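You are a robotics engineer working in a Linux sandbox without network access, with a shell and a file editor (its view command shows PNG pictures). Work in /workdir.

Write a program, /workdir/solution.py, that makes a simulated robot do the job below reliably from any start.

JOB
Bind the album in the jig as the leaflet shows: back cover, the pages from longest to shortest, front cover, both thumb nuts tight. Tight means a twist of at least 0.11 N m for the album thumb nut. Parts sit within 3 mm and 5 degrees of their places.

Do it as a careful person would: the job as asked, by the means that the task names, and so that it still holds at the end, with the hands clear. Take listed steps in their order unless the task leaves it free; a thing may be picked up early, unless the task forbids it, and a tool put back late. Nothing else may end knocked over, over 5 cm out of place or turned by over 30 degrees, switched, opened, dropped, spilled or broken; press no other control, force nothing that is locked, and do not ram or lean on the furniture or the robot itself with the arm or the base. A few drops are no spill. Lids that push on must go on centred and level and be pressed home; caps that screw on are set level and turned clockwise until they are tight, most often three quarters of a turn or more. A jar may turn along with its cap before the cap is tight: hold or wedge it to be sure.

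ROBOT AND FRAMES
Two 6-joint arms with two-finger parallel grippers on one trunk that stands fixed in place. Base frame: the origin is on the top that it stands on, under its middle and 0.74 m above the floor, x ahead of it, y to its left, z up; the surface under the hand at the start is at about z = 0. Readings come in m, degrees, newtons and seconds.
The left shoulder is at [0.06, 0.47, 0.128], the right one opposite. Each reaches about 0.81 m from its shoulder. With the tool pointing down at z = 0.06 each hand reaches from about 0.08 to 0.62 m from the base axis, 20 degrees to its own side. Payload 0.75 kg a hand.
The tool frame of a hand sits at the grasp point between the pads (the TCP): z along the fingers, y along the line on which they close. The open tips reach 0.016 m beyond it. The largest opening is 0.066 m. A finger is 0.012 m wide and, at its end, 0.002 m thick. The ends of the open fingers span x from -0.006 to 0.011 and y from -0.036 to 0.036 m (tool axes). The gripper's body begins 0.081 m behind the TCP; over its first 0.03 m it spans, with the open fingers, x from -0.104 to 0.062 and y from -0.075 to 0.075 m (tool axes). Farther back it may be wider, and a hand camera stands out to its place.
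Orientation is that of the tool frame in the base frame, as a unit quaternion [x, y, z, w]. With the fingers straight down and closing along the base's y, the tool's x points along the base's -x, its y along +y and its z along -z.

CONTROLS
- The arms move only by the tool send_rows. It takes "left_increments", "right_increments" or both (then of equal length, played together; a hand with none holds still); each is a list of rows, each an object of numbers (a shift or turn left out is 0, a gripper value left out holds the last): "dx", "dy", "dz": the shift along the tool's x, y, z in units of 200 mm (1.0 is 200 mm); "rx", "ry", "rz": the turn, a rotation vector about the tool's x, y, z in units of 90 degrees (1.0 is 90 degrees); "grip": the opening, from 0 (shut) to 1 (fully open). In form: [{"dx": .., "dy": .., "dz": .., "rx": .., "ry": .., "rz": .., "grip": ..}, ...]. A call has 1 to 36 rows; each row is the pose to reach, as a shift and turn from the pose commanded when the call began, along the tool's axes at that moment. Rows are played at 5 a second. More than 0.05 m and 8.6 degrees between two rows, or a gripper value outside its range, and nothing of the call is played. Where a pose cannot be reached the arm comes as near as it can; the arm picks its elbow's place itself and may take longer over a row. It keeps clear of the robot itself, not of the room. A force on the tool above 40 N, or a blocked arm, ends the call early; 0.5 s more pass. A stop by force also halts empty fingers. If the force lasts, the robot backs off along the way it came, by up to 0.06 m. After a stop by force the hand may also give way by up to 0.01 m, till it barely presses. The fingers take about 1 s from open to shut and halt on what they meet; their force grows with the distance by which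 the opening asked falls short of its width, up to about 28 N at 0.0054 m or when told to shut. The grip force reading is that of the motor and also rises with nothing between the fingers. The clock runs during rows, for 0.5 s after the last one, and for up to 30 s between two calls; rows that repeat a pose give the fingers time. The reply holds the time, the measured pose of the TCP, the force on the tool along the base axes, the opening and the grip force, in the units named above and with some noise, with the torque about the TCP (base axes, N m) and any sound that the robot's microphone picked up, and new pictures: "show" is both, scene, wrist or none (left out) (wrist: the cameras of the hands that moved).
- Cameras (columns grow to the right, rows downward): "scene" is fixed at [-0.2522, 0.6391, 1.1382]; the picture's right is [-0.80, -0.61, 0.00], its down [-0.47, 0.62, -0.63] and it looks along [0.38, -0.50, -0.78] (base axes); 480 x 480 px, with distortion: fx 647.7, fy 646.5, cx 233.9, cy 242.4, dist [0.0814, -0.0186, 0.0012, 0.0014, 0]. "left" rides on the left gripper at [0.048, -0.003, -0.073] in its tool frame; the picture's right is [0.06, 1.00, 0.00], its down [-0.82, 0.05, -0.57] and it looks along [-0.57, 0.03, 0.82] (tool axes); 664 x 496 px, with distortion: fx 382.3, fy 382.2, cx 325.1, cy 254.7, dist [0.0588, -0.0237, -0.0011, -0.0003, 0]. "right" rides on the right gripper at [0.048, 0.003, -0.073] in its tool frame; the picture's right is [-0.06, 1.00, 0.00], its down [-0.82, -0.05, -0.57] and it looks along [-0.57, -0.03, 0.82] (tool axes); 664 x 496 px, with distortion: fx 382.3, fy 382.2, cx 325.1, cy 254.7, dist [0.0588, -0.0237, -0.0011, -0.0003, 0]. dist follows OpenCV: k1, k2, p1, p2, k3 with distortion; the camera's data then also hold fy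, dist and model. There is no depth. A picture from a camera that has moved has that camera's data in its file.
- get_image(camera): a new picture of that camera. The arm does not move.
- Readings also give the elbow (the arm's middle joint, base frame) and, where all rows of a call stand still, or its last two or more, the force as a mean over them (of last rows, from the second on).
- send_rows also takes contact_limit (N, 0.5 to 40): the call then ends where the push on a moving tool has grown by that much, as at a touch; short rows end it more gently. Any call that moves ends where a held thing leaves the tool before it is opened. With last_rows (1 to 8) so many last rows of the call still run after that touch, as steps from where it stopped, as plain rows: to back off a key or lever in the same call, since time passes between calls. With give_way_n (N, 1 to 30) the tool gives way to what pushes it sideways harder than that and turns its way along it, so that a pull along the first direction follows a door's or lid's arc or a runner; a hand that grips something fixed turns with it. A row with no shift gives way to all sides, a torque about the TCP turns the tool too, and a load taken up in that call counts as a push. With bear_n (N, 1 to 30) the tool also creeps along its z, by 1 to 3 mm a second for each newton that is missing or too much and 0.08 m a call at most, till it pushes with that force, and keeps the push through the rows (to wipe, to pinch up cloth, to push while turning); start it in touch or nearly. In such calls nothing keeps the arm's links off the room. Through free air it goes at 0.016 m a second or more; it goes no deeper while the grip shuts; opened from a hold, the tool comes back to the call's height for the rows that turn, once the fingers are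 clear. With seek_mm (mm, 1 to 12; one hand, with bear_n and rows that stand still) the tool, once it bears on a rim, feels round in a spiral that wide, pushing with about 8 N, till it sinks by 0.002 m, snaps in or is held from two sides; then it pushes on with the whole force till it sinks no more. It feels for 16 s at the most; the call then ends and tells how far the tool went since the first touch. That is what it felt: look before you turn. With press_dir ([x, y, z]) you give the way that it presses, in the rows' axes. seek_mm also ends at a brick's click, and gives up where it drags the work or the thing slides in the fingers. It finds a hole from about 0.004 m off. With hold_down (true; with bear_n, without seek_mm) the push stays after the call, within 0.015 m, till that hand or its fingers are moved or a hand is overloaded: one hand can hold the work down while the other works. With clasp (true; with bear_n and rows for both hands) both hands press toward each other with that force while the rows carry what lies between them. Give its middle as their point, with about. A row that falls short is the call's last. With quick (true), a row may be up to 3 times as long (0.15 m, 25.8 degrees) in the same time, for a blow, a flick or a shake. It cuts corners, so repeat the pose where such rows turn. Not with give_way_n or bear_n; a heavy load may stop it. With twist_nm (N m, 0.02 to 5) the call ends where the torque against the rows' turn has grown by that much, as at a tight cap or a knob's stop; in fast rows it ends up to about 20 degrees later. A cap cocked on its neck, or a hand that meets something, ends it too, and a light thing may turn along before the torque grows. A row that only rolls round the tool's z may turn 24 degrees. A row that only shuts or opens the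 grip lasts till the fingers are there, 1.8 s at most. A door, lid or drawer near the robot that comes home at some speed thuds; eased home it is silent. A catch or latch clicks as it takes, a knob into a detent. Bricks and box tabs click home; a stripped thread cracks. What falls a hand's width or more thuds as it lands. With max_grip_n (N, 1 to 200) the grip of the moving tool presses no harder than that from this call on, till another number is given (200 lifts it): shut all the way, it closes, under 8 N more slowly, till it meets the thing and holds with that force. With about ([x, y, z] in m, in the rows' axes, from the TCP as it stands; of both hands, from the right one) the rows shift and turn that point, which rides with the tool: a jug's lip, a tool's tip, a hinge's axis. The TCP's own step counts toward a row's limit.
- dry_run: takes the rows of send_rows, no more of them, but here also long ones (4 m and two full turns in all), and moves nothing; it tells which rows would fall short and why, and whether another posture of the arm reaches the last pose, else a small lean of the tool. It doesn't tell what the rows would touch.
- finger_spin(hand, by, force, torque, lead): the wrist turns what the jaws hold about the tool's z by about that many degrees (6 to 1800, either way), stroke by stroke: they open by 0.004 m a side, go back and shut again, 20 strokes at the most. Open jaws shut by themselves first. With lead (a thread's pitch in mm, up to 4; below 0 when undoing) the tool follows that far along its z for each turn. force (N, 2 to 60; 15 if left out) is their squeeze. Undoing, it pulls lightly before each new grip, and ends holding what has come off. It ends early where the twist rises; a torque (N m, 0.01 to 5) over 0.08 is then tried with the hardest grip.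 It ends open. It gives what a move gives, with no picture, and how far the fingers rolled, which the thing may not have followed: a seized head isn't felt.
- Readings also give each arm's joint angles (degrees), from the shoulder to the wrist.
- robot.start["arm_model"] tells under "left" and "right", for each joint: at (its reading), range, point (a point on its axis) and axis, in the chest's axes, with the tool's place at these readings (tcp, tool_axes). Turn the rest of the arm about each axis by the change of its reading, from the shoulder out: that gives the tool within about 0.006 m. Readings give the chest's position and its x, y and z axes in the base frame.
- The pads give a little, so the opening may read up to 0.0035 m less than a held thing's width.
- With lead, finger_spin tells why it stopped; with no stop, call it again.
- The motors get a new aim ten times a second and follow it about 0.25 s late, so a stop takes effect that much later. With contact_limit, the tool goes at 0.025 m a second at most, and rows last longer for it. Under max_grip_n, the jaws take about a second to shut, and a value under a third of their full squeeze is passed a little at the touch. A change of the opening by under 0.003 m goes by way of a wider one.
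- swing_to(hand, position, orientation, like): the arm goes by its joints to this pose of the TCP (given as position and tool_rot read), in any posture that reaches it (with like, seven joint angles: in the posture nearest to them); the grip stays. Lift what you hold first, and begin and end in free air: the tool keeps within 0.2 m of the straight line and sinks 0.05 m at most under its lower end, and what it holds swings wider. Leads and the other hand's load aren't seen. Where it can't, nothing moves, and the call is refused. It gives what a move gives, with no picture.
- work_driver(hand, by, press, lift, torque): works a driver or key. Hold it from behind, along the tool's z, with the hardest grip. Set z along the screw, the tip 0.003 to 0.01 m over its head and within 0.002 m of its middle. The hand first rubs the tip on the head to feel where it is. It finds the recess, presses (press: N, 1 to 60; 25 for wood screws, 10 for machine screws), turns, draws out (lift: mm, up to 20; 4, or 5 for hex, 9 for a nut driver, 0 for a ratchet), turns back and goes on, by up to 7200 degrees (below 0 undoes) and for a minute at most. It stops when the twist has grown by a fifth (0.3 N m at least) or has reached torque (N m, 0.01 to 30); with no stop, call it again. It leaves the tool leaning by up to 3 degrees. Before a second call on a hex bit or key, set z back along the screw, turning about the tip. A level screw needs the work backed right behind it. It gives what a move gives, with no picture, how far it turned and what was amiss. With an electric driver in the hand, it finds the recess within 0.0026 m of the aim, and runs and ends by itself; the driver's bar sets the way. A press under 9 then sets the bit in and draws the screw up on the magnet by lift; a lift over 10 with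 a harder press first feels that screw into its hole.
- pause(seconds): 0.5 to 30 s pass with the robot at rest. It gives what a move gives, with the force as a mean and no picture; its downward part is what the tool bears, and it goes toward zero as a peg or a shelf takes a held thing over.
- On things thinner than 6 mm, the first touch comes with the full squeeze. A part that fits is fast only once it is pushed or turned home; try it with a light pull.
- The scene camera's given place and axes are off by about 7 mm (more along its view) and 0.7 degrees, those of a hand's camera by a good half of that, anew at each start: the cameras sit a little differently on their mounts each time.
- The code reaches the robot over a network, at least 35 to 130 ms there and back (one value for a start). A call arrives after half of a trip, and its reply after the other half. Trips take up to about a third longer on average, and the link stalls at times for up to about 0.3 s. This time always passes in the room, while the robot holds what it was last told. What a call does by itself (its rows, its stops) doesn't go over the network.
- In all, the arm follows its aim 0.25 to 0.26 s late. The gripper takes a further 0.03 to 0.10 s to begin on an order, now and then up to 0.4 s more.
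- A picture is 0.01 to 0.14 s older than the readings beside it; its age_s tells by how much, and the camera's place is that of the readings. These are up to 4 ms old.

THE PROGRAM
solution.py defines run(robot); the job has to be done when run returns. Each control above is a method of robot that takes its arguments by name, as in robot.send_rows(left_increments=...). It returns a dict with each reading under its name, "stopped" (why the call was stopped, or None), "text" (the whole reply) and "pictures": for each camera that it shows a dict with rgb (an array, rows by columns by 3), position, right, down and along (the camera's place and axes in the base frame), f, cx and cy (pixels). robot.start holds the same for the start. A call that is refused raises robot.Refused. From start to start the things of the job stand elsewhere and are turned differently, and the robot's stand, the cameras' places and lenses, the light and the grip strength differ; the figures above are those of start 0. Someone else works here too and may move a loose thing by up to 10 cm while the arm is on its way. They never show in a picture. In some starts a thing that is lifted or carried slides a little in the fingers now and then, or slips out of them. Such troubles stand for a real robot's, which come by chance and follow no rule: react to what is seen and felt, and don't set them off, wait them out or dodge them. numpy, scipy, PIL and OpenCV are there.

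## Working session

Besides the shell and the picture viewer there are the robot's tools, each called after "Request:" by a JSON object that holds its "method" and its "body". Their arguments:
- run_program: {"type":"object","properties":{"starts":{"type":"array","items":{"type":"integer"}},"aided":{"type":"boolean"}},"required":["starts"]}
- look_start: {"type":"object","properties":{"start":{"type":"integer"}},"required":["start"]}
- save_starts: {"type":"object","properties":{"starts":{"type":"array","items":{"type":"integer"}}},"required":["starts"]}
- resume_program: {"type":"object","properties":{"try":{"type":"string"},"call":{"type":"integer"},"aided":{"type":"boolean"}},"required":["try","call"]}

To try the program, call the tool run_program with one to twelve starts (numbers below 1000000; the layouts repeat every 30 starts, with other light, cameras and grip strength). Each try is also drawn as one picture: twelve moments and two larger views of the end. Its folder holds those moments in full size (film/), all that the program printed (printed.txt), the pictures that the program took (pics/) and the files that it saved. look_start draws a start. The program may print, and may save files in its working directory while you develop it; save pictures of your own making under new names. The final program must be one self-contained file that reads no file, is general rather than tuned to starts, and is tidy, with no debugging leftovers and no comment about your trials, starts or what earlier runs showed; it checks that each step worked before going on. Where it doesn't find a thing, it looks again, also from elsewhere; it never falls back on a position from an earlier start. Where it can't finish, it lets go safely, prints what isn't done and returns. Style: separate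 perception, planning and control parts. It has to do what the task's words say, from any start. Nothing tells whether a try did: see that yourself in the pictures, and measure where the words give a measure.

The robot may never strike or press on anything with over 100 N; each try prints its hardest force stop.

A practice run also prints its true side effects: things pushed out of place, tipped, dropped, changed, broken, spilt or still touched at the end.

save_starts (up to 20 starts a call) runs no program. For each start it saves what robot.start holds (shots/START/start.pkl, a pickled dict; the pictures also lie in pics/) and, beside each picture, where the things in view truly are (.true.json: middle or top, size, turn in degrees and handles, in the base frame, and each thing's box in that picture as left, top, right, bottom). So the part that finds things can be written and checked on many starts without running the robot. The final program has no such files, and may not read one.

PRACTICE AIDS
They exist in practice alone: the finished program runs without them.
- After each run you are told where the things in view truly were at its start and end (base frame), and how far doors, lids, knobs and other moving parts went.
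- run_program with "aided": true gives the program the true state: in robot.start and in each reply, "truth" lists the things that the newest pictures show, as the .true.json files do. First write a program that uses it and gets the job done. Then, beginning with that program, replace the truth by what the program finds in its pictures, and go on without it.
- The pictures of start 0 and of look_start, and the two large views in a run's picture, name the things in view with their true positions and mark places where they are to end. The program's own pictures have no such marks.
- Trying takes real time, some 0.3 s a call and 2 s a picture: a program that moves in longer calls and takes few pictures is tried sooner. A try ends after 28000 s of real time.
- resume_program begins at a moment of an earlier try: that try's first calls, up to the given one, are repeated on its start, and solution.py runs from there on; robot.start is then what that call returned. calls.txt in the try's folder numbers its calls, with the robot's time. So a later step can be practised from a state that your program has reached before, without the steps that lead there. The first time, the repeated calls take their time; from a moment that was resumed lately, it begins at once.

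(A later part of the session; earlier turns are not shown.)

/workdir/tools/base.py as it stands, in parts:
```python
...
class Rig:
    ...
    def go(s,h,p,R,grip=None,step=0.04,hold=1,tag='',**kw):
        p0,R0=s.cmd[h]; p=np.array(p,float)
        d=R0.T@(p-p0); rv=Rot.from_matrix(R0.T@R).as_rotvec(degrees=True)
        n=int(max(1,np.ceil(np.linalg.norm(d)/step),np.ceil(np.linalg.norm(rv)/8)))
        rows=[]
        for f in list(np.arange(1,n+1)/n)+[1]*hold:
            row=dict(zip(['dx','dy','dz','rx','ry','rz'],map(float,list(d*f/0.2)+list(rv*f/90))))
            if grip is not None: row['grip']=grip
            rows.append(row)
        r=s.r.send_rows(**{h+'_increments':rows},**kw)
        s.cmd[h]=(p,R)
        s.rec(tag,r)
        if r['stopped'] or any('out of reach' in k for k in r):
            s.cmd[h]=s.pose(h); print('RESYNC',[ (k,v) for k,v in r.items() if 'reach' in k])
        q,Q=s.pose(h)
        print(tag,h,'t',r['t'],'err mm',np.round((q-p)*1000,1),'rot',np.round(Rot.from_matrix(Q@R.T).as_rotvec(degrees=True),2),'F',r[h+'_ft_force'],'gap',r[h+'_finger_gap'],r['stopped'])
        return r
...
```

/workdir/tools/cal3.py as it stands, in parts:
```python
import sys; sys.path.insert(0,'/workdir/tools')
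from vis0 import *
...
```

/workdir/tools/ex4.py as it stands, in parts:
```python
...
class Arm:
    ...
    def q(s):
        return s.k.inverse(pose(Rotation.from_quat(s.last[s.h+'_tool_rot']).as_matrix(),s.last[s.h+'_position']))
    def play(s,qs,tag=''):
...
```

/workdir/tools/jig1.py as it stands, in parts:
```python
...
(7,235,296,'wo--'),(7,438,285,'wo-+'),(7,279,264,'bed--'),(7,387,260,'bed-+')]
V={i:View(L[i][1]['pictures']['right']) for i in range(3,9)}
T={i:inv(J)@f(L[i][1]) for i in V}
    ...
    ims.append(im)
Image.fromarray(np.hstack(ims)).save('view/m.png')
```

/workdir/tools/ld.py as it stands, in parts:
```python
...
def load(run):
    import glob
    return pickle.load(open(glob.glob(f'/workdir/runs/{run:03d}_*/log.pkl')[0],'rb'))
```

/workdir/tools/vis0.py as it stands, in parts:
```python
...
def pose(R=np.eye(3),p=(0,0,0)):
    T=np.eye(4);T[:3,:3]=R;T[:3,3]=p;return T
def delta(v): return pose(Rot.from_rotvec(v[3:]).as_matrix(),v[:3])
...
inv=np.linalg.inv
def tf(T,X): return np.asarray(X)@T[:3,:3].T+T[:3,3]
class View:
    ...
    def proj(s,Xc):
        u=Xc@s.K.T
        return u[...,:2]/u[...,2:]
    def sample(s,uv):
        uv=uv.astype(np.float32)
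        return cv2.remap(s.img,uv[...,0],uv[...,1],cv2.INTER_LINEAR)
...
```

```bash
cd /workdir; cat > tools/fing.py <<'E'
import sys; sys.path.insert(0,'/workdir/tools')
from vis0 import *
import pickle
np.set_printoptions(linewidth=200,suppress=True,precision=2)
L=pickle.load(open('runs/007_start19/log.pkl','rb'))
def mount(r,h):
    return inv(pose(Rot.from_quat(r[h+'_tool_rot']).as_matrix(),r[h+'_position']))@View(r['pictures'][h]).T
S=[pickle.load(open(f'shots/{s}/start.pkl','rb')) for s in range(30)]
M={}
for h in('left','right'):
    Ms=np.array([mount(r,h) for r in S]); M[h]=pose(Rot.from_matrix(Ms[:,:3,:3]).mean().as_matrix(),Ms[:,:3,3].mean(0))
    print(h,np.round(M[h][:3,3]*1000,2),Ms[:,:3,3].std(0)*1000,np.round(M[h][:3,:3].T*100,2), np.array([[r['pictures'][h][k] for k in('f','cx','cy')] for r in S]).std(0))
# points (x, y beyond half gap, z)
G=np.array([[6,2,16],[6,0,16],[-6,0,16],[15,20,-15],[-20,0,-35]],float)/1000
def pts(G,gap,sg): return (G+[0,gap/2,0])*[1,sg,1]
SEG=[(0,3,0.05,0.7,14),(1,2,0.15,0.85,10),(2,4,0.03,0.7,16)]
def samples(G,gap):
    P=[];T=[];O=[]
    for sg in(1,-1):
        p=pts(G,gap,sg)
        for k,(a,b,f0,f1,n) in enumerate(SEG):
            for f in np.linspace(f0,f1,n): P.append(p[a]+(p[b]-p[a])*f);T.append(p[b]-p[a]);O.append(sg*(1 if k==0 else -1))
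    return np.array(P),np.array(T),np.array(O)
def edges(v,Mc,G,gap,w):
    P,T,O=samples(G,gap);C=inv(Mc)
    uv=v.proj(tf(C,P));t=v.proj(tf(C,P+1e-3*T))-uv;t/=np.linalg.norm(t,axis=1)[:,None];n=np.c_[t[:,1],-t[:,0]]*O[:,None]
    s=np.arange(-w-2,w+2.01,.5)
    pr=sum(v.sample(uv[:,None]+n[:,None]*s[None,:,None]+t[:,None]*k) for k in(-1,0,1)).max(-1)/3
    g=pr[:,4:]-pr[:,:-4]; g=np.where(pr[:,:-4]<85,g,0); ss=s[2:-2]
    j=np.clip(g.argmax(1),2,len(ss)-3); idx=j[:,None]+np.arange(-2,3);W=np.clip(np.take_along_axis(g,idx,1),0,None)**3
    off=(W*ss[idx]).sum(1)/(W.sum(1)+1e-9); e=uv+n*off[:,None]
    return e,n,(g.max(1)>25)&(e[:,0]>8)&(e[:,0]<655)&(e[:,1]<488)
# manual init on gap series
man={1:[(461,161),(455,163),(449,201),(664,203),(575,496),(163,175),(169,175),(180,212),(0,219),(66,496)],
3:[(404,164),(397,165),(394,203),(664,239),(502,496),(219,173),(225,173),(232,210),(0,240),(144,496)],
5:[(330,168),(323,168),(324,207),(525,247),(380,496),(292,170),(298,170),(301,208),(30,277),(243,496)]}
V={i:View(L[i]['pictures']['right']) for i in range(1,6)}
def res(x):
    g=x[:15].reshape(5,3);C=inv(M['right']@delta(np.r_[x[15:18],0,0,0]));out=[]
    for i,m in man.items():
        m=cv2.undistortPoints(np.array([m],float),V[i].K,np.array(L[i]['pictures']['right']['dist']),P=V[i].K)[:,0]
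        for k,sg in enumerate((1,-1)):
            uv=V[i].proj(tf(C,pts(g,L[i]['right_finger_gap'],sg)));mm=m[5*k:5*k+5]
            out+=list((uv[:3]-mm[:3]).ravel())
            for a,b in((0,3),(2,4)):
                d=uv[b]-uv[a];d/=np.linalg.norm(d);e=mm[b]-uv[a];out.append(d[0]*e[1]-d[1]*e[0])
    return np.r_[out,x[15:18]/0.003,(g[3,2]+0.015)*1e4,(g[4,2]+0.035)*1e4]
r=least_squares(res,np.r_[G.ravel(),0,0,0]);G=r.x[:15].reshape(5,3);print(G*1000,r.x[15:]*1000,np.abs(r.fun).max())
views=[(V[i],L[i]['right_finger_gap'],'right',39) for i in V]+[(View(S[s]['pictures'][h]),S[s][h+'_finger_gap'],h,2*s+(h=='right')) for s in range(30) for h in('left','right')]
D=np.zeros((60,6))
from scipy.sparse import lil_matrix
for w in(30,20,8,4,3,3):
    E_=[edges(v,M[h]@delta(D[k]),G,gap,w) for v,gap,h,k in views]
    def rv(g,d,i):
        v,gap,h,k=views[i];e,n,ok=E_[i]
        return (((v.proj(tf(inv(M[h]@delta(d)),samples(g,gap)[0]))-e)*n).sum(1))[ok]
    for k in range(60):
        D[k]=least_squares(lambda d:np.r_[np.concatenate([rv(G,d,i) for i in range(len(views)) if views[i][3]==k]),d/np.r_[[.003]*3,[.001]*3]],D[k],loss='cauchy',f_scale=max(.5,w/6),x_scale=[1,1,1,3,3,3]).x
    if w<10:
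        m=np.median(D[:,:3],0)*0
        def rg(x):
            g=x.reshape(5,3)
            return np.r_[np.concatenate([rv(g,D[views[i][3]],i)*(3 if i<5 else 1) for i in range(len(views))]),(x-G.ravel())*500,(g[3,2]+0.015)*1e4,(g[4,2]+0.035)*1e4]
        r=least_squares(rg,G.ravel(),loss='cauchy',f_scale=.5);G=r.x.reshape(5,3)
        dt=np.array([M['left' if k%2==0 else 'right'][:3,:3]@D[k,:3] for k in range(60)])
        print(w,np.median(abs(r.fun)),'mean mount shift (tool axes)',dt.mean(0)*1000,'sd',dt.std(0)*1000,np.degrees(D[:,3:].std(0)),dt[0::2].mean(0)*1000,dt[1::2].mean(0)*1000)
print(G*1000); print('shifted',(G-dt.mean(0)*[1,0,1])*1000)
print('19',dt[38]*1000,dt[39]*1000,'2',dt[4]*1000,dt[5]*1000); print('cam',D[[39,38,5,4],:3]*1000)
print([int(100*np.mean(abs(rv(G,D[views[i][3]],i))<1)*E_[i][2].mean()) for i in range(len(views))])
E
time python3 tools/fing.py
```

```text
left [ 47.63  -2.98 -73.28] [1.54 0.9  1.  ] [[  6.01  99.82   0.01]
 [-81.67   4.92 -57.5 ]
 [-57.39   3.45  81.82]] [0. 0. 0.]
right [ 47.72   2.76 -71.42] [0.93 0.87 0.29] [[ -5.99  99.82  -0.04]
 [-81.66  -4.92 -57.5 ]
 [-57.4   -3.41  81.81]] [0. 0. 0.]
[[ 12.74   1.61  13.77]
 [ 12.75   0.06  13.39]
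 [  3.43  -0.14  12.35]
 [ 18.58  13.79 -15.  ]
 [-16.96   7.11 -35.  ]] [ 3.   -0.15 -0.1 ] 7.433708955264294
8 0.18209640748383116 mean mount shift (tool axes) [ 4.98  0.07 -5.51] sd [5.65 2.47 7.84] [0.06 0.01 0.35] [ 5.61 -0.03 -6.08] [ 4.34  0.17 -4.95]
4 0.13381857163019245 mean mount shift (tool axes) [ 4.31  0.   -4.64] sd [3.84 2.32 4.85] [0.03 0.15 0.38] [ 4.34 -0.26 -4.31] [ 4.28  0.26 -4.96]
3 0.12296252938681329 mean mount shift (tool axes) [ 4.31 -0.05 -4.64] sd [3.84 2.33 4.85] [0.02 0.2  0.38] [ 4.34 -0.36 -4.31] [ 4.28  0.27 -4.97]
3 0.12199898725517597 mean mount shift (tool axes) [ 4.31 -0.05 -4.65] sd [3.84 2.34 4.86] [0.02 0.2  0.38] [ 4.34 -0.37 -4.32] [ 4.28  0.27 -4.97]
[[ 12.69   0.77  14.75]
 [ 12.39  -0.    12.4 ]
 [  3.44  -0.13  12.15]
 [ 18.75  13.57 -15.  ]
 [-13.63   4.63 -35.  ]]
shifted [[  8.38   0.77  19.39]
 [  8.08  -0.    17.05]
 [ -0.87  -0.13  16.8 ]
 [ 14.45  13.57 -10.35]
 [-17.94   4.63 -30.35]]
19 [ 5.93  1.18 -0.77] [ 0.32  3.32 -0.47] 2 [-0.  0. -0.] [ 7.03 -0.25 -6.81]
cam [[ 3.29 -0.16 -0.68]
 [ 1.53 -4.34 -3.99]
 [-0.67 -1.82 -9.6 ]
 [ 0.    0.   -0.  ]]
[95, 95, 85, 88, 86, 100, 93, 97, 98, 0, 85, 97, 92, 100, 96, 98, 97, 90, 87, 94, 98, 89, 75, 98, 97, 96, 97, 93, 85, 100, 54, 31, 92, 100, 95, 95, 97, 96, 88, 100, 100, 100, 92, 97, 88, 100, 98, 95, 95, 97, 100, 100, 93, 97, 97, 100, 97, 98, 88, 97, 85, 100, 76, 98, 93]
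real	1m39.340s
user	0m38.585s
sys	0m41.870s
```

```bash
cd /workdir; export OMP_NUM_THREADS=1 OPENBLAS_NUM_THREADS=1; python3 - <<'E'
import sys; sys.path.insert(0,'/workdir/tools')
from vis0 import *
import pickle
np.set_printoptions(linewidth=200,suppress=True,precision=1)
def mount(r,h):
    p=r['pictures'][h]
    return inv(pose(Rot.from_quat(r[h+'_tool_rot']).as_matrix(),r[h+'_position']))@pose(np.array([p['right'],p['down'],p['along']]).T,p['position'])
S=[pickle.load(open(f'shots/{s}/start.pkl','rb')) for s in range(30)]
for h in('left','right'):
    print(np.array([mount(r,h)[:3,3]*1000 for r in S]).T)
L=pickle.load(open('runs/006_start19/log.pkl','rb'))
for h in('left','right'):
    print(np.array([mount(r,h)[:3,3]*1000 for t,r,c in L if h in r['pictures']]).T)
E
```

```text
[[ 46.4  46.8  46.7  46.4  46.5  49.1  48.6  47.   49.1  47.   47.8  49.4  49.4  48.   47.3  50.1  47.8  46.8  46.9  48.5  48.6  49.   47.8  47.7  45.4  49.2  46.7  48.1  48.8  42. ]
 [ -3.7  -4.2  -4.2  -2.9  -2.9  -3.5  -2.   -4.1  -2.6  -2.4  -3.9  -3.7  -2.9  -1.7  -4.2  -1.8  -4.1  -3.6  -1.9  -4.1  -3.8  -3.8  -1.7  -2.1  -2.5  -2.1  -2.8  -1.6  -2.2  -2.6]
 [-73.4 -73.8 -73.4 -73.4 -73.4 -73.2 -73.7 -73.5 -73.4 -73.7 -73.4 -73.6 -73.9 -73.5 -73.7 -73.1 -73.2 -73.4 -73.6 -73.4 -73.6 -73.8 -73.5 -73.7 -72.  -73.6 -73.5 -73.5 -73.4 -68.2]]
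[[ 46.4  46.8  46.7  46.7  46.3  48.8  48.6  46.9  48.9  46.8  48.1  48.7  48.9  47.7  47.1  48.8  47.7  46.9  47.3  48.4  48.5  48.7  47.9  47.9  46.6  49.2  46.8  48.3  48.5  46.3]
 [  2.5   1.3   1.8   3.    2.8   2.5   3.3   1.5   3.2   3.    1.6   2.    2.8   3.8   1.6   4.1   1.5   2.1   3.9   2.3   2.1   1.9   3.7   4.2   3.4   3.5   2.8   4.    3.7   3. ]
 [-71.  -71.1 -71.1 -71.8 -71.3 -71.5 -71.8 -71.5 -71.4 -71.6 -71.8 -71.4 -71.5 -71.4 -71.2 -70.9 -71.2 -71.6 -71.5 -71.2 -71.8 -71.4 -71.5 -71.5 -71.7 -70.9 -71.7 -71.8 -71.8 -71. ]]
[[ 48.7  48.4  48.7  48.6  48.2  49.1  49.1  48.9  47.4  46.   48.5  48.5  48.5  48.4  48.4  48.2  48.3  48.4  48.3  48.6  47.9  48.3  48.5  48.4  48.4  48.3]
 [ -4.2  -4.1  -4.2  -4.1  -4.2  -3.3  -2.   -3.   -4.1  -3.6  -4.   -4.1  -4.3  -3.9  -3.9  -4.3  -4.4  -4.1  -4.2  -4.4  -3.6  -4.2  -4.2  -4.2  -4.   -4. ]
 [-73.3 -73.7 -73.7 -73.7 -73.8 -73.6 -73.4 -73.6 -73.6 -73.5 -73.6 -73.8 -73.8 -73.7 -73.7 -73.7 -73.8 -73.3 -73.4 -73.8 -73.8 -73.9 -73.5 -73.4 -73.5 -73.6]]
[[ 47.7  48.2  48.3  48.6  48.9  49.   48.7  49.3  47.2  46.2  48.5  48.5  48.2  48.2  48.2  48.   48.3  48.5  48.3  48.6  48.   48.5  48.2  48.3  48.1  48.5]
 [  1.6   1.7   1.7   1.5   1.5   2.5   3.4   2.5   1.4   2.2   1.7   1.6   1.5   1.5   1.5   1.9   1.6   1.7   1.8   1.3   1.4   1.5   1.7   1.8   1.6   1.5]
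 [-71.5 -71.1 -71.4 -71.3 -71.6 -71.6 -71.6 -71.6 -71.6 -71.4 -71.3 -71.3 -71.2 -71.7 -71.6 -71.4 -71.5 -71.5 -71.4 -71.4 -71.5 -71.4 -71.4 -71.3 -71.1 -71.3]]
```

```bash
cd /workdir; export OMP_NUM_THREADS=1 OPENBLAS_NUM_THREADS=1; cat > tools/col.py <<'E'
import numpy as np,cv2,json,pickle
from PIL import Image
np.set_printoptions(linewidth=200,suppress=True,precision=2)
def lc(c):
    l=np.log(c+4.0); return np.stack([(l[...,0]-l[...,2])/np.sqrt(2),(l[...,0]+l[...,2]-2*l[...,1])/np.sqrt(6)],-1)
import matplotlib; matplotlib.use('Agg'); import matplotlib.pyplot as plt
fig,ax=plt.subplots(1,2,figsize=(16,8)); W=[]
for s in range(30):
    d=pickle.load(open(f'shots/{s}/start.pkl','rb'))
    for h in('left','right'):
        im=cv2.blur(d['pictures'][h]['rgb'],(3,3)).astype(np.float32)[:215]; c=lc(im)
        m=(im.mean(-1)>70)&(np.linalg.norm(c,axis=-1)<0.2)
        w=np.median(c[m],0); W.append(np.r_[w,np.median(im.mean(-1)[m])])
        px=im[::7,::7].reshape(-1,3); k=px.max(1)>50; px=px[k]; cc=lc(px)-w
        ax[0].scatter(cc[:,0],cc[:,1],c=px/255,s=1)
        ax[1].scatter(np.degrees(np.arctan2(cc[:,1],cc[:,0])),np.linalg.norm(cc,axis=1),c=px/255,s=1)
ax[0].grid();ax[1].grid();plt.tight_layout();plt.savefig('view/m.png',dpi=85)
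W=np.array(W);print(W.mean(0),W.std(0),W.min(0),W.max(0))
E
python3 tools/col.py
```

```text
Traceback (most recent call last):
  File "/workdir/tools/col.py", line 6, in <module>
    import matplotlib; matplotlib.use('Agg'); import matplotlib.pyplot as plt
    ^^^^^^^^^^^^^^^^^
ModuleNotFoundError: No module named 'matplotlib'
```

```bash
cd /workdir; ls; ls src tools runs; cat src/10_geometry.py
```

```text
pics
runs
shots
solution.py
src
start0
tools
view
runs:
003_start19
004_start19
005_start19
006_start19
006_start2
007_start19
008_start19
009_start19
010_start19

src:
10_geometry.py

tools:
base.py
cal1.py
cal2.py
cal3.py
col.py
db.py
ex1.py
ex2.py
ex3.py
ex4.py
fing.py
jig1.py
kin.py
ld.py
mont.py
summ.py
t1.py
tau.py
vis0.py
import numpy as np
import cv2
from scipy.optimize import least_squares
from scipy.spatial.transform import Rotation

MM = 0.001
DEG = np.pi / 180


# ======================================================================================
# Geometry: poses are 4 x 4 matrices, lengths in metres, angles in radians
# ======================================================================================

def pose(rot=None, pos=(0, 0, 0)):
    t = np.eye(4)
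    if rot is not None:
        t[:3, :3] = rot
    t[:3, 3] = pos
    return t


def shift(x=0.0, y=0.0, z=0.0):
    return pose(None, (x, y, z))


def turn(axis, angle):
    c, s = np.cos(angle), np.sin(angle)
    i, j = {"x": (1, 2), "y": (2, 0), "z": (0, 1)}[axis]
    t = np.eye(4)
    t[i, i], t[i, j], t[j, i], t[j, j] = c, -s, s, c
    return t


def level(x, y, z, heading):
    return shift(x, y, z) @ turn("z", heading)


def step(v):
    """The pose that is shifted by v[:3] and turned by the rotation vector v[3:]."""
    return pose(cv2.Rodrigues(np.array(v[3:6], float))[0], v[:3])


def unstep(t):
    return np.r_[t[:3, 3], Rotation.from_matrix(t[:3, :3]).as_rotvec()]


def inv(t):
    return pose(t[:3, :3].T, -t[:3, :3].T @ t[:3, 3])


def apply(t, points):
    return np.asarray(points, float) @ t[:3, :3].T + t[:3, 3]


def heading_of(t):
    return np.arctan2(t[1, 0], t[0, 0])


def lean_of(t):
    return np.arccos(np.clip(t[2, 2], -1, 1))


def wrap(angle):
    return (angle + np.pi) % (2 * np.pi) - np.pi


def distance(a, b):
    return np.linalg.norm(a[:3, 3] - b[:3, 3])


DOWN = turn("y", np.pi)


def hand_pose(pos, heading, pitch=0.0):
    """Fingers down, the camera facing along the heading; a pitch swings the fingers that way."""
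    return level(*pos, heading) @ turn("y", -pitch) @ DOWN


class Kinematics:
    """Closed-form model of one arm, with the link lengths and joint senses of its arm_model."""

    JOINTS = [0, 1, 3, 4, 5, 6]

    def __init__(self, model, chest):
        at = np.array(model["at"])[self.JOINTS] * DEG
        points = np.array(model["point"])[self.JOINTS] + chest
        axes = np.array(model["axis"])[self.JOINTS]
        tcp = np.array(model["tcp"]) + chest
        for k in range(6):
            back = shift(*points[k]) @ step(np.r_[0, 0, 0, -at[k] * axes[k] / np.linalg.norm(axes[k])]) \
                @ shift(*-points[k])
            points[k + 1:], tcp = apply(back, points[k + 1:]), apply(back, tcp)
            axes[k + 1:] = axes[k + 1:] @ back[:3, :3].T
        self.sense = np.sign(axes[range(6), [2, 1, 1, 2, 1, 2]])
        self.limits = np.array(model["range"])[self.JOINTS] * DEG
        self.shoulder = points[1]
        self.upper = np.hypot(*(points[2] - points[1])[[0, 2]])
        self.crook = np.arctan2(*(points[2] - points[1])[[0, 2]])
        self.fore = np.linalg.norm(points[4] - points[2])
        self.hand = np.linalg.norm(tcp - points[4])

    def forward(self, q):
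        a = q * self.sense
        return (shift(*self.shoulder) @ turn("z", a[0]) @ turn("y", a[1] + self.crook) @ shift(z=self.upper)
                @ turn("y", a[2] - self.crook) @ shift(z=self.fore)
                @ turn("z", a[3]) @ turn("y", a[4]) @ turn("z", a[5]) @ shift(z=self.hand))

    def inverse(self, t):
        """The elbow-up joint angles of a pose, or None beyond the arm's length."""
        w = t[:3, 3] - self.hand * t[:3, 2] - self.shoulder
        span = np.linalg.norm(w)
        cos_bend = (span ** 2 - self.upper ** 2 - self.fore ** 2) / (2 * self.upper * self.fore)
        if abs(cos_bend) >= 1:
            return None
        bend = np.arccos(cos_bend)
        swing = np.arctan2(w[1], w[0])
        lift = (np.arctan2(np.hypot(w[0], w[1]), w[2]) - self.crook
                - np.arctan2(self.fore * np.sin(bend), self.upper + self.fore * cos_bend))
        r = inv(turn("z", swing) @ turn("y", lift + bend + self.crook)) @ t
        wrist = [np.arctan2(r[1, 2], r[0, 2]), np.arccos(np.clip(r[2, 2], -1, 1)), np.arctan2(r[2, 1], -r[2, 0])]
        return np.r_[swing, lift, bend + self.crook, wrist] * self.sense
```

```bash
cd /workdir; cat tools/vis0.py; cat tools/cal3.py; cat tools/fing.py; cat tools/ld.py
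```

```text
import numpy as np, cv2
from scipy.spatial.transform import Rotation as Rot
from scipy.optimize import least_squares
def pose(R=np.eye(3),p=(0,0,0)):
    T=np.eye(4);T[:3,:3]=R;T[:3,3]=p;return T
def delta(v): return pose(Rot.from_rotvec(v[3:]).as_matrix(),v[:3])
def flat(x,y,z,yaw): return pose(Rot.from_euler('z',yaw,degrees=True).as_matrix(),(x,y,z))
inv=np.linalg.inv
def tf(T,X): return np.asarray(X)@T[:3,:3].T+T[:3,3]
class View:
    def __init__(s,pic):
        s.K=np.array([[pic['f'],0,pic['cx']],[0,pic['fy'],pic['cy']],[0,0,1]])
        s.rgb=cv2.undistort(pic['rgb'],s.K,np.array(pic['dist']))
        s.img=s.rgb.astype(np.float32)
        s.T=pose(Rot.from_matrix(np.array([pic['right'],pic['down'],pic['along']]).T).as_matrix(),pic['position'])
    def proj(s,Xc):
        u=Xc@s.K.T
        return u[...,:2]/u[...,2:]
    def sample(s,uv):
        uv=uv.astype(np.float32)
        return cv2.remap(s.img,uv[...,0],uv[...,1],cv2.INTER_LINEAR)
def chroma(c):
    return c/(c.sum(-1,keepdims=True)+12)
def page_edges(L,eye,hx=(0.024,0.084),hy=0.018,hr=0.004,holes=True):
    # frame: middle of top face
    P=[];N=[];W=0.028;t=0.003;kind=[]
    for n,h,half in (((1,0),L/2,W),((-1,0),L/2,W),((0,1),W,L/2),((0,-1),W,L/2)):
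        n=np.array(n+(0,),float);tg=np.array([-n[1],n[0],0])
        z=-t if eye@n>h else 0
        for a in np.linspace(-half+0.003,half-0.003,int(half/0.002)):
            P.append(n*h+tg*a+[0,0,z]);N.append(n);kind.append(0)
    if holes:
      for k,x in enumerate(hx):
        c=np.array([-L/2+x,hy,0])
        for a in np.arange(16)*np.pi/8:
            n=-np.array([np.cos(a),np.sin(a),0]);p=c-n*hr
            e=(eye-p);e/=np.linalg.norm(e[:2])
            if abs(e@n)<0.5 and np.linalg.norm((eye-p)[:2])>0.3*eye[2]: continue
            P.append(p+[0,0,-t if e@n>0 else 0]);N.append(n);kind.append(1+k)
    return np.array(P),np.array(N),np.array(kind)
def find_edges(v,Tco,P,N,col,w):
    Tg=np.cross(N,[0,0,1.])
    uv=v.proj(tf(Tco,P));t=v.proj(tf(Tco,P+1e-4*Tg))-uv;t/=np.linalg.norm(t,axis=1)[:,None]
    n=np.c_[-t[:,1],t[:,0]];n*=np.sign(((v.proj(tf(Tco,P+1e-4*N))-uv)*n).sum(1))[:,None]
    s=np.arange(-w-3,w+3.01,0.5)
    pr=sum(v.sample(uv[:,None]+n[:,None]*s[None,:,None]+t[:,None]*k) for k in(-1,0,1))/3
    c=chroma(pr); c0=chroma(np.array(col,float)); 
    g=np.ones(3)/3; d=c0-c0.mean(); 
    m=np.clip(((c-c.mean(-1,keepdims=True))@d)/(d@d),0,0.7)/0.7
    m*=np.linalg.norm(c-c.mean(-1,keepdims=True)-((c-c.mean(-1,keepdims=True))@d)[...,None]*d/(d@d),axis=-1)<0.08
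    cs=np.cumsum(np.c_[np.zeros(len(m)),m],1); k=6
    i=np.arange(k,len(s)-k)
    sc=((cs[:,i]-cs[:,i-k])-(cs[:,i+k+1]-cs[:,i+1]))/k
    j=i[np.argmax(sc-0.003*np.abs(s[i]),1)]; q=sc.max(1)
    gr=np.zeros(m.shape);gr[:,1:-1]=np.linalg.norm(pr[:,2:]-pr[:,:-2],axis=-1)
    idx=j[:,None]+np.arange(-3,4); G=np.take_along_axis(gr,idx,1)**3
    off=(G*s[idx]).sum(1)/(G.sum(1)+1e-9)
    out=np.take_along_axis(pr.max(-1),np.minimum(j+6,len(s)-1)[:,None],1)[:,0]
    H,Wd=v.img.shape[:2]
    e=uv+n*off[:,None]
    ok=(q>0.5)&(e[:,0]>8)&(e[:,0]<Wd-8)&(e[:,1]>8)&(e[:,1]<H-8)
    return e,n,ok
import sys; sys.path.insert(0,'/workdir/tools')
from vis0 import *
import pickle
exec(open('tools/kin.py').read())
def calib(run,h):
    rec=pickle.load(open(f'runs/{run}/cal.pkl','rb')); d=pickle.load(open(f'shots/{run.split("start")[1]}/start.pkl','rb'))
    k=Kin(d['arm_model'][h],np.array(d['chest position']))
    R=[r for r in rec if r[0]==h and r[1]=='big']
    def pred(x,q,Tr):
        a=pose(*k.fk(q)[::-1]); b=pose(*k.fk(q+np.degrees(x[12:]))[::-1])
        c=np.array([.3,.3*(1 if h=='left' else -1),0])
        return pose(p=c)@delta(x[:6])@pose(p=-c)@b@inv(a)@Tr@delta(x[6:12])
    def res(x):
        out=[]
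        for _,_,q,Tt,_,_,_,Tr,T in R:
            M=inv(Tr)@Tt;A=pred(x,q,Tr)@M;B=T@M
            out+=list((A[:3,3]-B[:3,3])/0.0004)+list(Rot.from_matrix(A[:3,:3]@B[:3,:3].T).as_rotvec(degrees=True)/0.15)
        return np.r_[out,x/np.r_[[.002]*3,[.003]*3,[.005]*3,[.05]*3,[.05]*6]]
    x=least_squares(res,np.zeros(18)).x
    return lambda r:pred(x,np.array(r[h+'_joint angles'])[k.idx],View(r['pictures'][h]).T)
import sys; sys.path.insert(0,'/workdir/tools')
from vis0 import *
import pickle
np.set_printoptions(linewidth=200,suppress=True,precision=2)
L=pickle.load(open('runs/007_start19/log.pkl','rb'))
def mount(r,h):
    return inv(pose(Rot.from_quat(r[h+'_tool_rot']).as_matrix(),r[h+'_position']))@View(r['pictures'][h]).T
S=[pickle.load(open(f'shots/{s}/start.pkl','rb')) for s in range(30)]
M={}
for h in('left','right'):
    Ms=np.array([mount(r,h) for r in S]); M[h]=pose(Rot.from_matrix(Ms[:,:3,:3]).mean().as_matrix(),Ms[:,:3,3].mean(0))
    print(h,np.round(M[h][:3,3]*1000,2),Ms[:,:3,3].std(0)*1000,np.round(M[h][:3,:3].T*100,2), np.array([[r['pictures'][h][k] for k in('f','cx','cy')] for r in S]).std(0))
# points (x, y beyond half gap, z)
G=np.array([[6,2,16],[6,0,16],[-6,0,16],[15,20,-15],[-20,0,-35]],float)/1000
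def pts(G,gap,sg): return (G+[0,gap/2,0])*[1,sg,1]
SEG=[(0,3,0.05,0.7,14),(1,2,0.15,0.85,10),(2,4,0.03,0.7,16)]
def samples(G,gap):
    P=[];T=[];O=[]
    for sg in(1,-1):
        p=pts(G,gap,sg)
        for k,(a,b,f0,f1,n) in enumerate(SEG):
            for f in np.linspace(f0,f1,n): P.append(p[a]+(p[b]-p[a])*f);T.append(p[b]-p[a]);O.append(sg*(1 if k==0 else -1))
    return np.array(P),np.array(T),np.array(O)
def edges(v,Mc,G,gap,w):
    P,T,O=samples(G,gap);C=inv(Mc)
    uv=v.proj(tf(C,P));t=v.proj(tf(C,P+1e-3*T))-uv;t/=np.linalg.norm(t,axis=1)[:,None];n=np.c_[t[:,1],-t[:,0]]*O[:,None]
    s=np.arange(-w-2,w+2.01,.5)
    pr=sum(v.sample(uv[:,None]+n[:,None]*s[None,:,None]+t[:,None]*k) for k in(-1,0,1)).max(-1)/3
    g=pr[:,4:]-pr[:,:-4]; g=np.where(pr[:,:-4]<85,g,0); ss=s[2:-2]
    j=np.clip(g.argmax(1),2,len(ss)-3); idx=j[:,None]+np.arange(-2,3);W=np.clip(np.take_along_axis(g,idx,1),0,None)**3
    off=(W*ss[idx]).sum(1)/(W.sum(1)+1e-9); e=uv+n*off[:,None]
    return e,n,(g.max(1)>25)&(e[:,0]>8)&(e[:,0]<655)&(e[:,1]<488)
# manual init on gap series
man={1:[(461,161),(455,163),(449,201),(664,203),(575,496),(163,175),(169,175),(180,212),(0,219),(66,496)],
3:[(404,164),(397,165),(394,203),(664,239),(502,496),(219,173),(225,173),(232,210),(0,240),(144,496)],
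5:[(330,168),(323,168),(324,207),(525,247),(380,496),(292,170),(298,170),(301,208),(30,277),(243,496)]}
V={i:View(L[i]['pictures']['right']) for i in range(1,6)}
def res(x):
    g=x[:15].reshape(5,3);C=inv(M['right']@delta(np.r_[x[15:18],0,0,0]));out=[]
    for i,m in man.items():
        m=cv2.undistortPoints(np.array([m],float),V[i].K,np.array(L[i]['pictures']['right']['dist']),P=V[i].K)[:,0]
        for k,sg in enumerate((1,-1)):
            uv=V[i].proj(tf(C,pts(g,L[i]['right_finger_gap'],sg)));mm=m[5*k:5*k+5]
            out+=list((uv[:3]-mm[:3]).ravel())
            for a,b in((0,3),(2,4)):
                d=uv[b]-uv[a];d/=np.linalg.norm(d);e=mm[b]-uv[a];out.append(d[0]*e[1]-d[1]*e[0])
    return np.r_[out,x[15:18]/0.003,(g[3,2]+0.015)*1e4,(g[4,2]+0.035)*1e4]
r=least_squares(res,np.r_[G.ravel(),0,0,0]);G=r.x[:15].reshape(5,3);print(G*1000,r.x[15:]*1000,np.abs(r.fun).max())
views=[(V[i],L[i]['right_finger_gap'],'right',39) for i in V]+[(View(S[s]['pictures'][h]),S[s][h+'_finger_gap'],h,2*s+(h=='right')) for s in range(30) for h in('left','right')]
D=np.zeros((60,6))
from scipy.sparse import lil_matrix
for w in(30,20,8,4,3,3):
    E_=[edges(v,M[h]@delta(D[k]),G,gap,w) for v,gap,h,k in views]
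    def rv(g,d,i):
        v,gap,h,k=views[i];e,n,ok=E_[i]
        return (((v.proj(tf(inv(M[h]@delta(d)),samples(g,gap)[0]))-e)*n).sum(1))[ok]
    for k in range(60):
        D[k]=least_squares(lambda d:np.r_[np.concatenate([rv(G,d,i) for i in range(len(views)) if views[i][3]==k]),d/np.r_[[.003]*3,[.001]*3]],D[k],loss='cauchy',f_scale=max(.5,w/6),x_scale=[1,1,1,3,3,3]).x
    if w<10:
        m=np.median(D[:,:3],0)*0
        def rg(x):
            g=x.reshape(5,3)
            return np.r_[np.concatenate([rv(g,D[views[i][3]],i)*(3 if i<5 else 1) for i in range(len(views))]),(x-G.ravel())*500,(g[3,2]+0.015)*1e4,(g[4,2]+0.035)*1e4]
        r=least_squares(rg,G.ravel(),loss='cauchy',f_scale=.5);G=r.x.reshape(5,3)
        dt=np.array([M['left' if k%2==0 else 'right'][:3,:3]@D[k,:3] for k in range(60)])
        print(w,np.median(abs(r.fun)),'mean mount shift (tool axes)',dt.mean(0)*1000,'sd',dt.std(0)*1000,np.degrees(D[:,3:].std(0)),dt[0::2].mean(0)*1000,dt[1::2].mean(0)*1000)
print(G*1000); print('shifted',(G-dt.mean(0)*[1,0,1])*1000)
print('19',dt[38]*1000,dt[39]*1000,'2',dt[4]*1000,dt[5]*1000); print('cam',D[[39,38,5,4],:3]*1000)
print([int(100*np.mean(abs(rv(G,D[views[i][3]],i))<1)*E_[i][2].mean()) for i in range(len(views))])
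import pickle,sys,numpy as np,cv2
from PIL import Image
def load(run):
    import glob
    return pickle.load(open(glob.glob(f'/workdir/runs/{run:03d}_*/log.pkl')[0],'rb'))
```

```bash
cd /workdir; cat tools/ex4.py; cat tools/mont.py; ls runs/010_start19 runs/005_start19 runs/005_start19/pics | head -60; cat shots/0/pics/*left*.true.json | head -c 2500; python3 -c "
import pickle;d=pickle.load(open('shots/0/start.pkl','rb'));print(d.keys());print(d['text']);print(d['pictures']['left'].keys())"
```

```text
import pickle,time
class Arm:
    def __init__(s,robot,h):
        s.r=robot;s.h=h;s.k=Kinematics(robot.start['arm_model'][h],np.array(robot.start['chest position']))
        s.last=robot.start;s.log=[];s.c=s.q()
    def q(s):
        return s.k.inverse(pose(Rotation.from_quat(s.last[s.h+'_tool_rot']).as_matrix(),s.last[s.h+'_position']))
    def play(s,qs,tag=''):
        A=inv(s.k.forward(s.c));rows=[]
        for q in qs:
            v=unstep(A@s.k.forward(q))
            rows.append(dict(zip(['dx','dy','dz','rx','ry','rz'],map(float,np.r_[v[:3]/0.2,v[3:]/(np.pi/2)]))))
        s.last=s.r.send_rows(**{s.h+'_increments':rows}); s.c=qs[-1].copy(); s.note(tag)
    def note(s,tag): s.log.append((tag,s.last['t'],s.c.copy(),s.q(),s.last))
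    def pause(s,t,tag=''): s.last=s.r.pause(seconds=t); s.note(tag)
    def go(s,T,tag=''):
        A=s.k.forward(s.c);v=unstep(inv(A)@T)
        n=int(max(1,np.ceil(np.linalg.norm(v[:3])/0.04),np.ceil(np.linalg.norm(v[3:])/(8*DEG))))
        s.play([s.k.inverse(A@step(v*f)) for f in np.arange(1,n+1)/n],tag)
def run(robot):
    b=Arm(robot,'left'); b.go(hand_pose((0.3,0.4,0.2),0))
    a=Arm(robot,'right')
    for p in ((0.29,0.0,0.13),(0.28,-0.12,0.13)):
        a.go(hand_pose(p,0.5),'go')
        for i in range(12):
            a.go(shift(z=-0.004)@a.k.forward(a.c),'down')
        for j,d in ((0,0.05),(4,0.08),(3,0.08)):
            for s in [1]*12+[-1]*12:
                a.play([a.c+np.eye(6)[j]*d*s*DEG],f'j{j}')
            if p[1]<0: break
        for i in range(4): a.play([a.c],'same')
    pickle.dump(a.log,open('log.pkl','wb'))
import sys
from PIL import Image, ImageDraw
out=sys.argv[1]; cols=int(sys.argv[2]); sc=float(sys.argv[3]); fs=sys.argv[4:]
ims=[Image.open(f).convert('RGB') for f in fs]
w=int(max(i.width for i in ims)*sc); h=int(max(i.height for i in ims)*sc)
im=Image.new('RGB',(w*cols,h*((len(ims)+cols-1)//cols)))
for k,(i,f) in enumerate(zip(ims,fs)):
    j=i.resize((int(i.width*sc),int(i.height*sc)),Image.LANCZOS)
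    ImageDraw.Draw(j).text((3,3),f.split('/')[-1],fill=(255,255,0))
    im.paste(j,((k%cols)*w,(k//cols)*h))
im.save(out)
runs/005_start19:
calls.txt
film
film.png
log.pkl
pics
printed.txt
solution.py

runs/005_start19/pics:
000_left.json
000_left.png
000_right.json
000_right.png
000_scene.json
000_scene.png
001_left.json
001_left.png
002_right.json
002_right.png
003_right.json
003_right.png
005_right.json
005_right.png
006_right.json
006_right.png
007_right.json
007_right.png
009_right.json
009_right.png
010_right.json
010_right.png
011_right.json
011_right.png
014_left.json
014_left.png
015_left.json
015_left.png
017_left.json
017_left.png
018_left.json
018_left.png

runs/010_start19:
calls.txt
film
film.png
log.pkl
pics
printed.txt
solution.py
{"time_s": 0.0, "things": [{"name": "binding jig", "centre": [0.299, -0.035, 0.013], "size": [0.2, 0.084, 0.027], "yaw": 132.0, "tilt": 0, "foot_top_z": [0.0, 0.027], "box": [-20, -5, 210, 138]}, {"name": "album back cover", "centre": [0.321, 0.14, 0.034], "size": [0.176, 0.056, 0.035], "yaw": -1.0, "tilt": 0, "foot_top_z": [0.016, 0.051], "box": [349, -2, 470, 183]}, {"name": "album page", "centre": [0.318, -0.347, 0.018], "size": [0.168, 0.056, 0.003], "yaw": 2.0, "tilt": 0, "foot_top_z": [0.016, 0.019]}, {"name": "album page", "centre": [0.313, -0.195, 0.018], "size": [0.158, 0.056, 0.003], "yaw": 2.0, "tilt": 0, "foot_top_z": [0.016, 0.019]}, {"name": "album page", "centre": [0.323, 0.368, 0.018], "size": [0.148, 0.056, 0.003], "yaw": -1.0, "tilt": 0, "foot_top_z": [0.016, 0.019], "box": [660, 164, 668, 180]}, {"name": "album page", "centre": [0.321, -0.423, 0.018], "size": [0.138, 0.056, 0.003], "yaw": 2.0, "tilt": 0, "foot_top_z": [0.016, 0.019]}, {"name": "album page", "centre": [0.316, -0.271, 0.018], "size": [0.128, 0.056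, 0.003], "yaw": 2.0, "tilt": 0, "foot_top_z": [0.016, 0.019]}, {"name": "album page", "centre": [0.322, 0.216, 0.018], "size": [0.118, 0.056, 0.003], "yaw": -1.0, "tilt": 0, "foot_top_z": [0.016, 0.019], "box": [461, -4, 604, 151]}, {"name": "album front cover", "centre": [0.322, 0.292, 0.018], "size": [0.108, 0.056, 0.003], "yaw": -1.0, "tilt": 0, "foot_top_z": [0.016, 0.019], "box": [570, -4, 670, 152]}, {"name": "album thumb nut", "centre": [0.199, 0.179, 0.013], "size": [0.022, 0.022, 0.014], "yaw": -91.0, "tilt": 0, "foot_top_z": [0.006, 0.02]}, {"name": "album thumb nut", "centre": [0.192, -0.237, 0.013], "size": [0.022, 0.022, 0.014], "yaw": -88.0, "tilt": 0, "foot_top_z": [0.006, 0.02]}, {"name": "first album board", "centre": [0.297, 0.254, 0.008], "size": [0.304, 0.24, 0.016], "yaw": -91.0, "tilt": 0, "foot_top_z": [0.0, 0.016], "box": [334, -4, 670, 202]}, {"name": "album leaflet", "centre": [0.564, -0.035, 0.133], "size": [0.42, 0.193, 0.265], "yaw": -90.0, "tilt": 0, "foot_top_z": [0.0, 0.265], "box": [-19, 225, 442, 512]}, {"name": "second album board", "centre": [0.292, -0.31, 0.008], "size": [0.304, 0.24, 0.016], "yaw": -88.0, "tilt": 0, "foot_top_z": [0.0, 0.016]}]}dict_keys(['stopped', 'text', 't', 'left_position', 'left_tool_rot', 'left_ft_force', 'left_torque', 'left_finger_gap', 'left_grip_force', 'left_joint angles', 'left_elbow', 'right_position', 'right_tool_rot', 'right_ft_force', 'right_torque', 'right_finger_gap', 'right_grip_force', 'right_joint angles', 'right_elbow', 'chest position', 'chest axes', 'pictures', 'arm_model'])
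t: 0.0
left_position: [0.342, 0.0845, 0.2135]
left_tool_rot: [0.003, 1.0, 0.008, -0.007]
left_ft_force: [-0.4, -0.8, -0.6]
left_torque: [-0.02, 0.0, 0.03]
left_finger_gap: 0.066
left_grip_force: 0.0
left_joint angles: [53.8, 26.1, 0.0, 55.9, 0.1, 99.4, 53.4]
left_elbow: [0.167, 0.3183, 0.3699]
right_position: [0.2927, -0.1994, 0.2979]
right_tool_rot: [-0.003, 1.0, -0.006, -0.006]
right_ft_force: [0.2, 0.5, 0.7]
right_torque: [0.02, 0.01, 0.01]
right_finger_gap: 0.0658
right_grip_force: 0.0
right_joint angles: [49.3, 1.8, 0.0, 74.4, 0.1, 104.8, 48.9]
right_elbow: [0.1052, -0.4199, 0.4256]
chest position: [-0.0001, 0.0001, 0.128]
chest axes: [[1.0, 0.0004, 0.0], [-0.0004, 1.0, 0.0], [0.0, 0.0, 1.0]]
dict_keys(['position', 'right', 'down', 'along', 'f', 'cx', 'cy', 'fy', 'dist', 'model', 'age_s', 'rgb'])
```

View /workdir/start0/pics/000_scene.png

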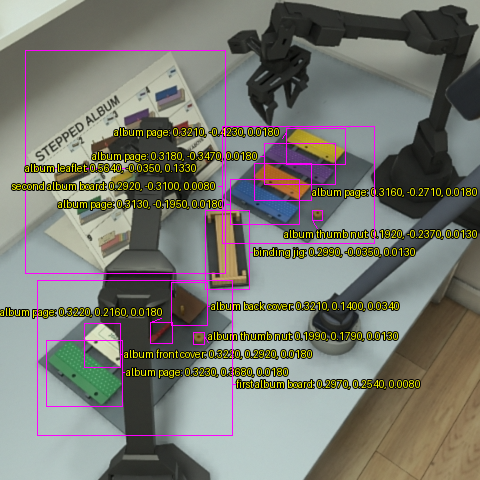

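View /workdir/start0/pics/000_left.png

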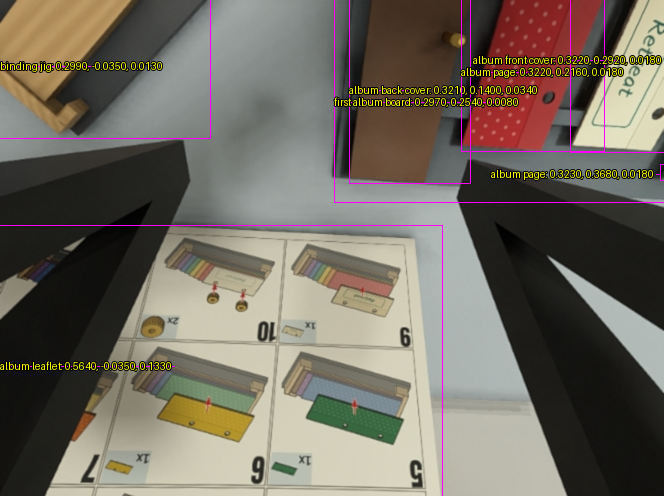

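```bash
cd /workdir; python3 tools/mont.py view/m.png 3 0.75 runs/005_start19/pics/{002_right,003_right,005_right,007_right,010_right,014_left,015_left,017_left,018_left}.png; cat runs/005_start19/calls.txt | cut -c1-150
```

```text
1 1.9 s send_rows
2 4.2 s send_rows
3 5.8 s send_rows
4 8.0 s send_rows
5 9.4 s send_rows
6 12.6 s send_rows
7 13.7 s send_rows
8 15.1 s send_rows
9 18.2 s send_rows
10 20.2 s send_rows
11 21.8 s send_rows
12 25.1 s send_rows
13 28.5 s send_rows
14 30.4 s send_rows
```

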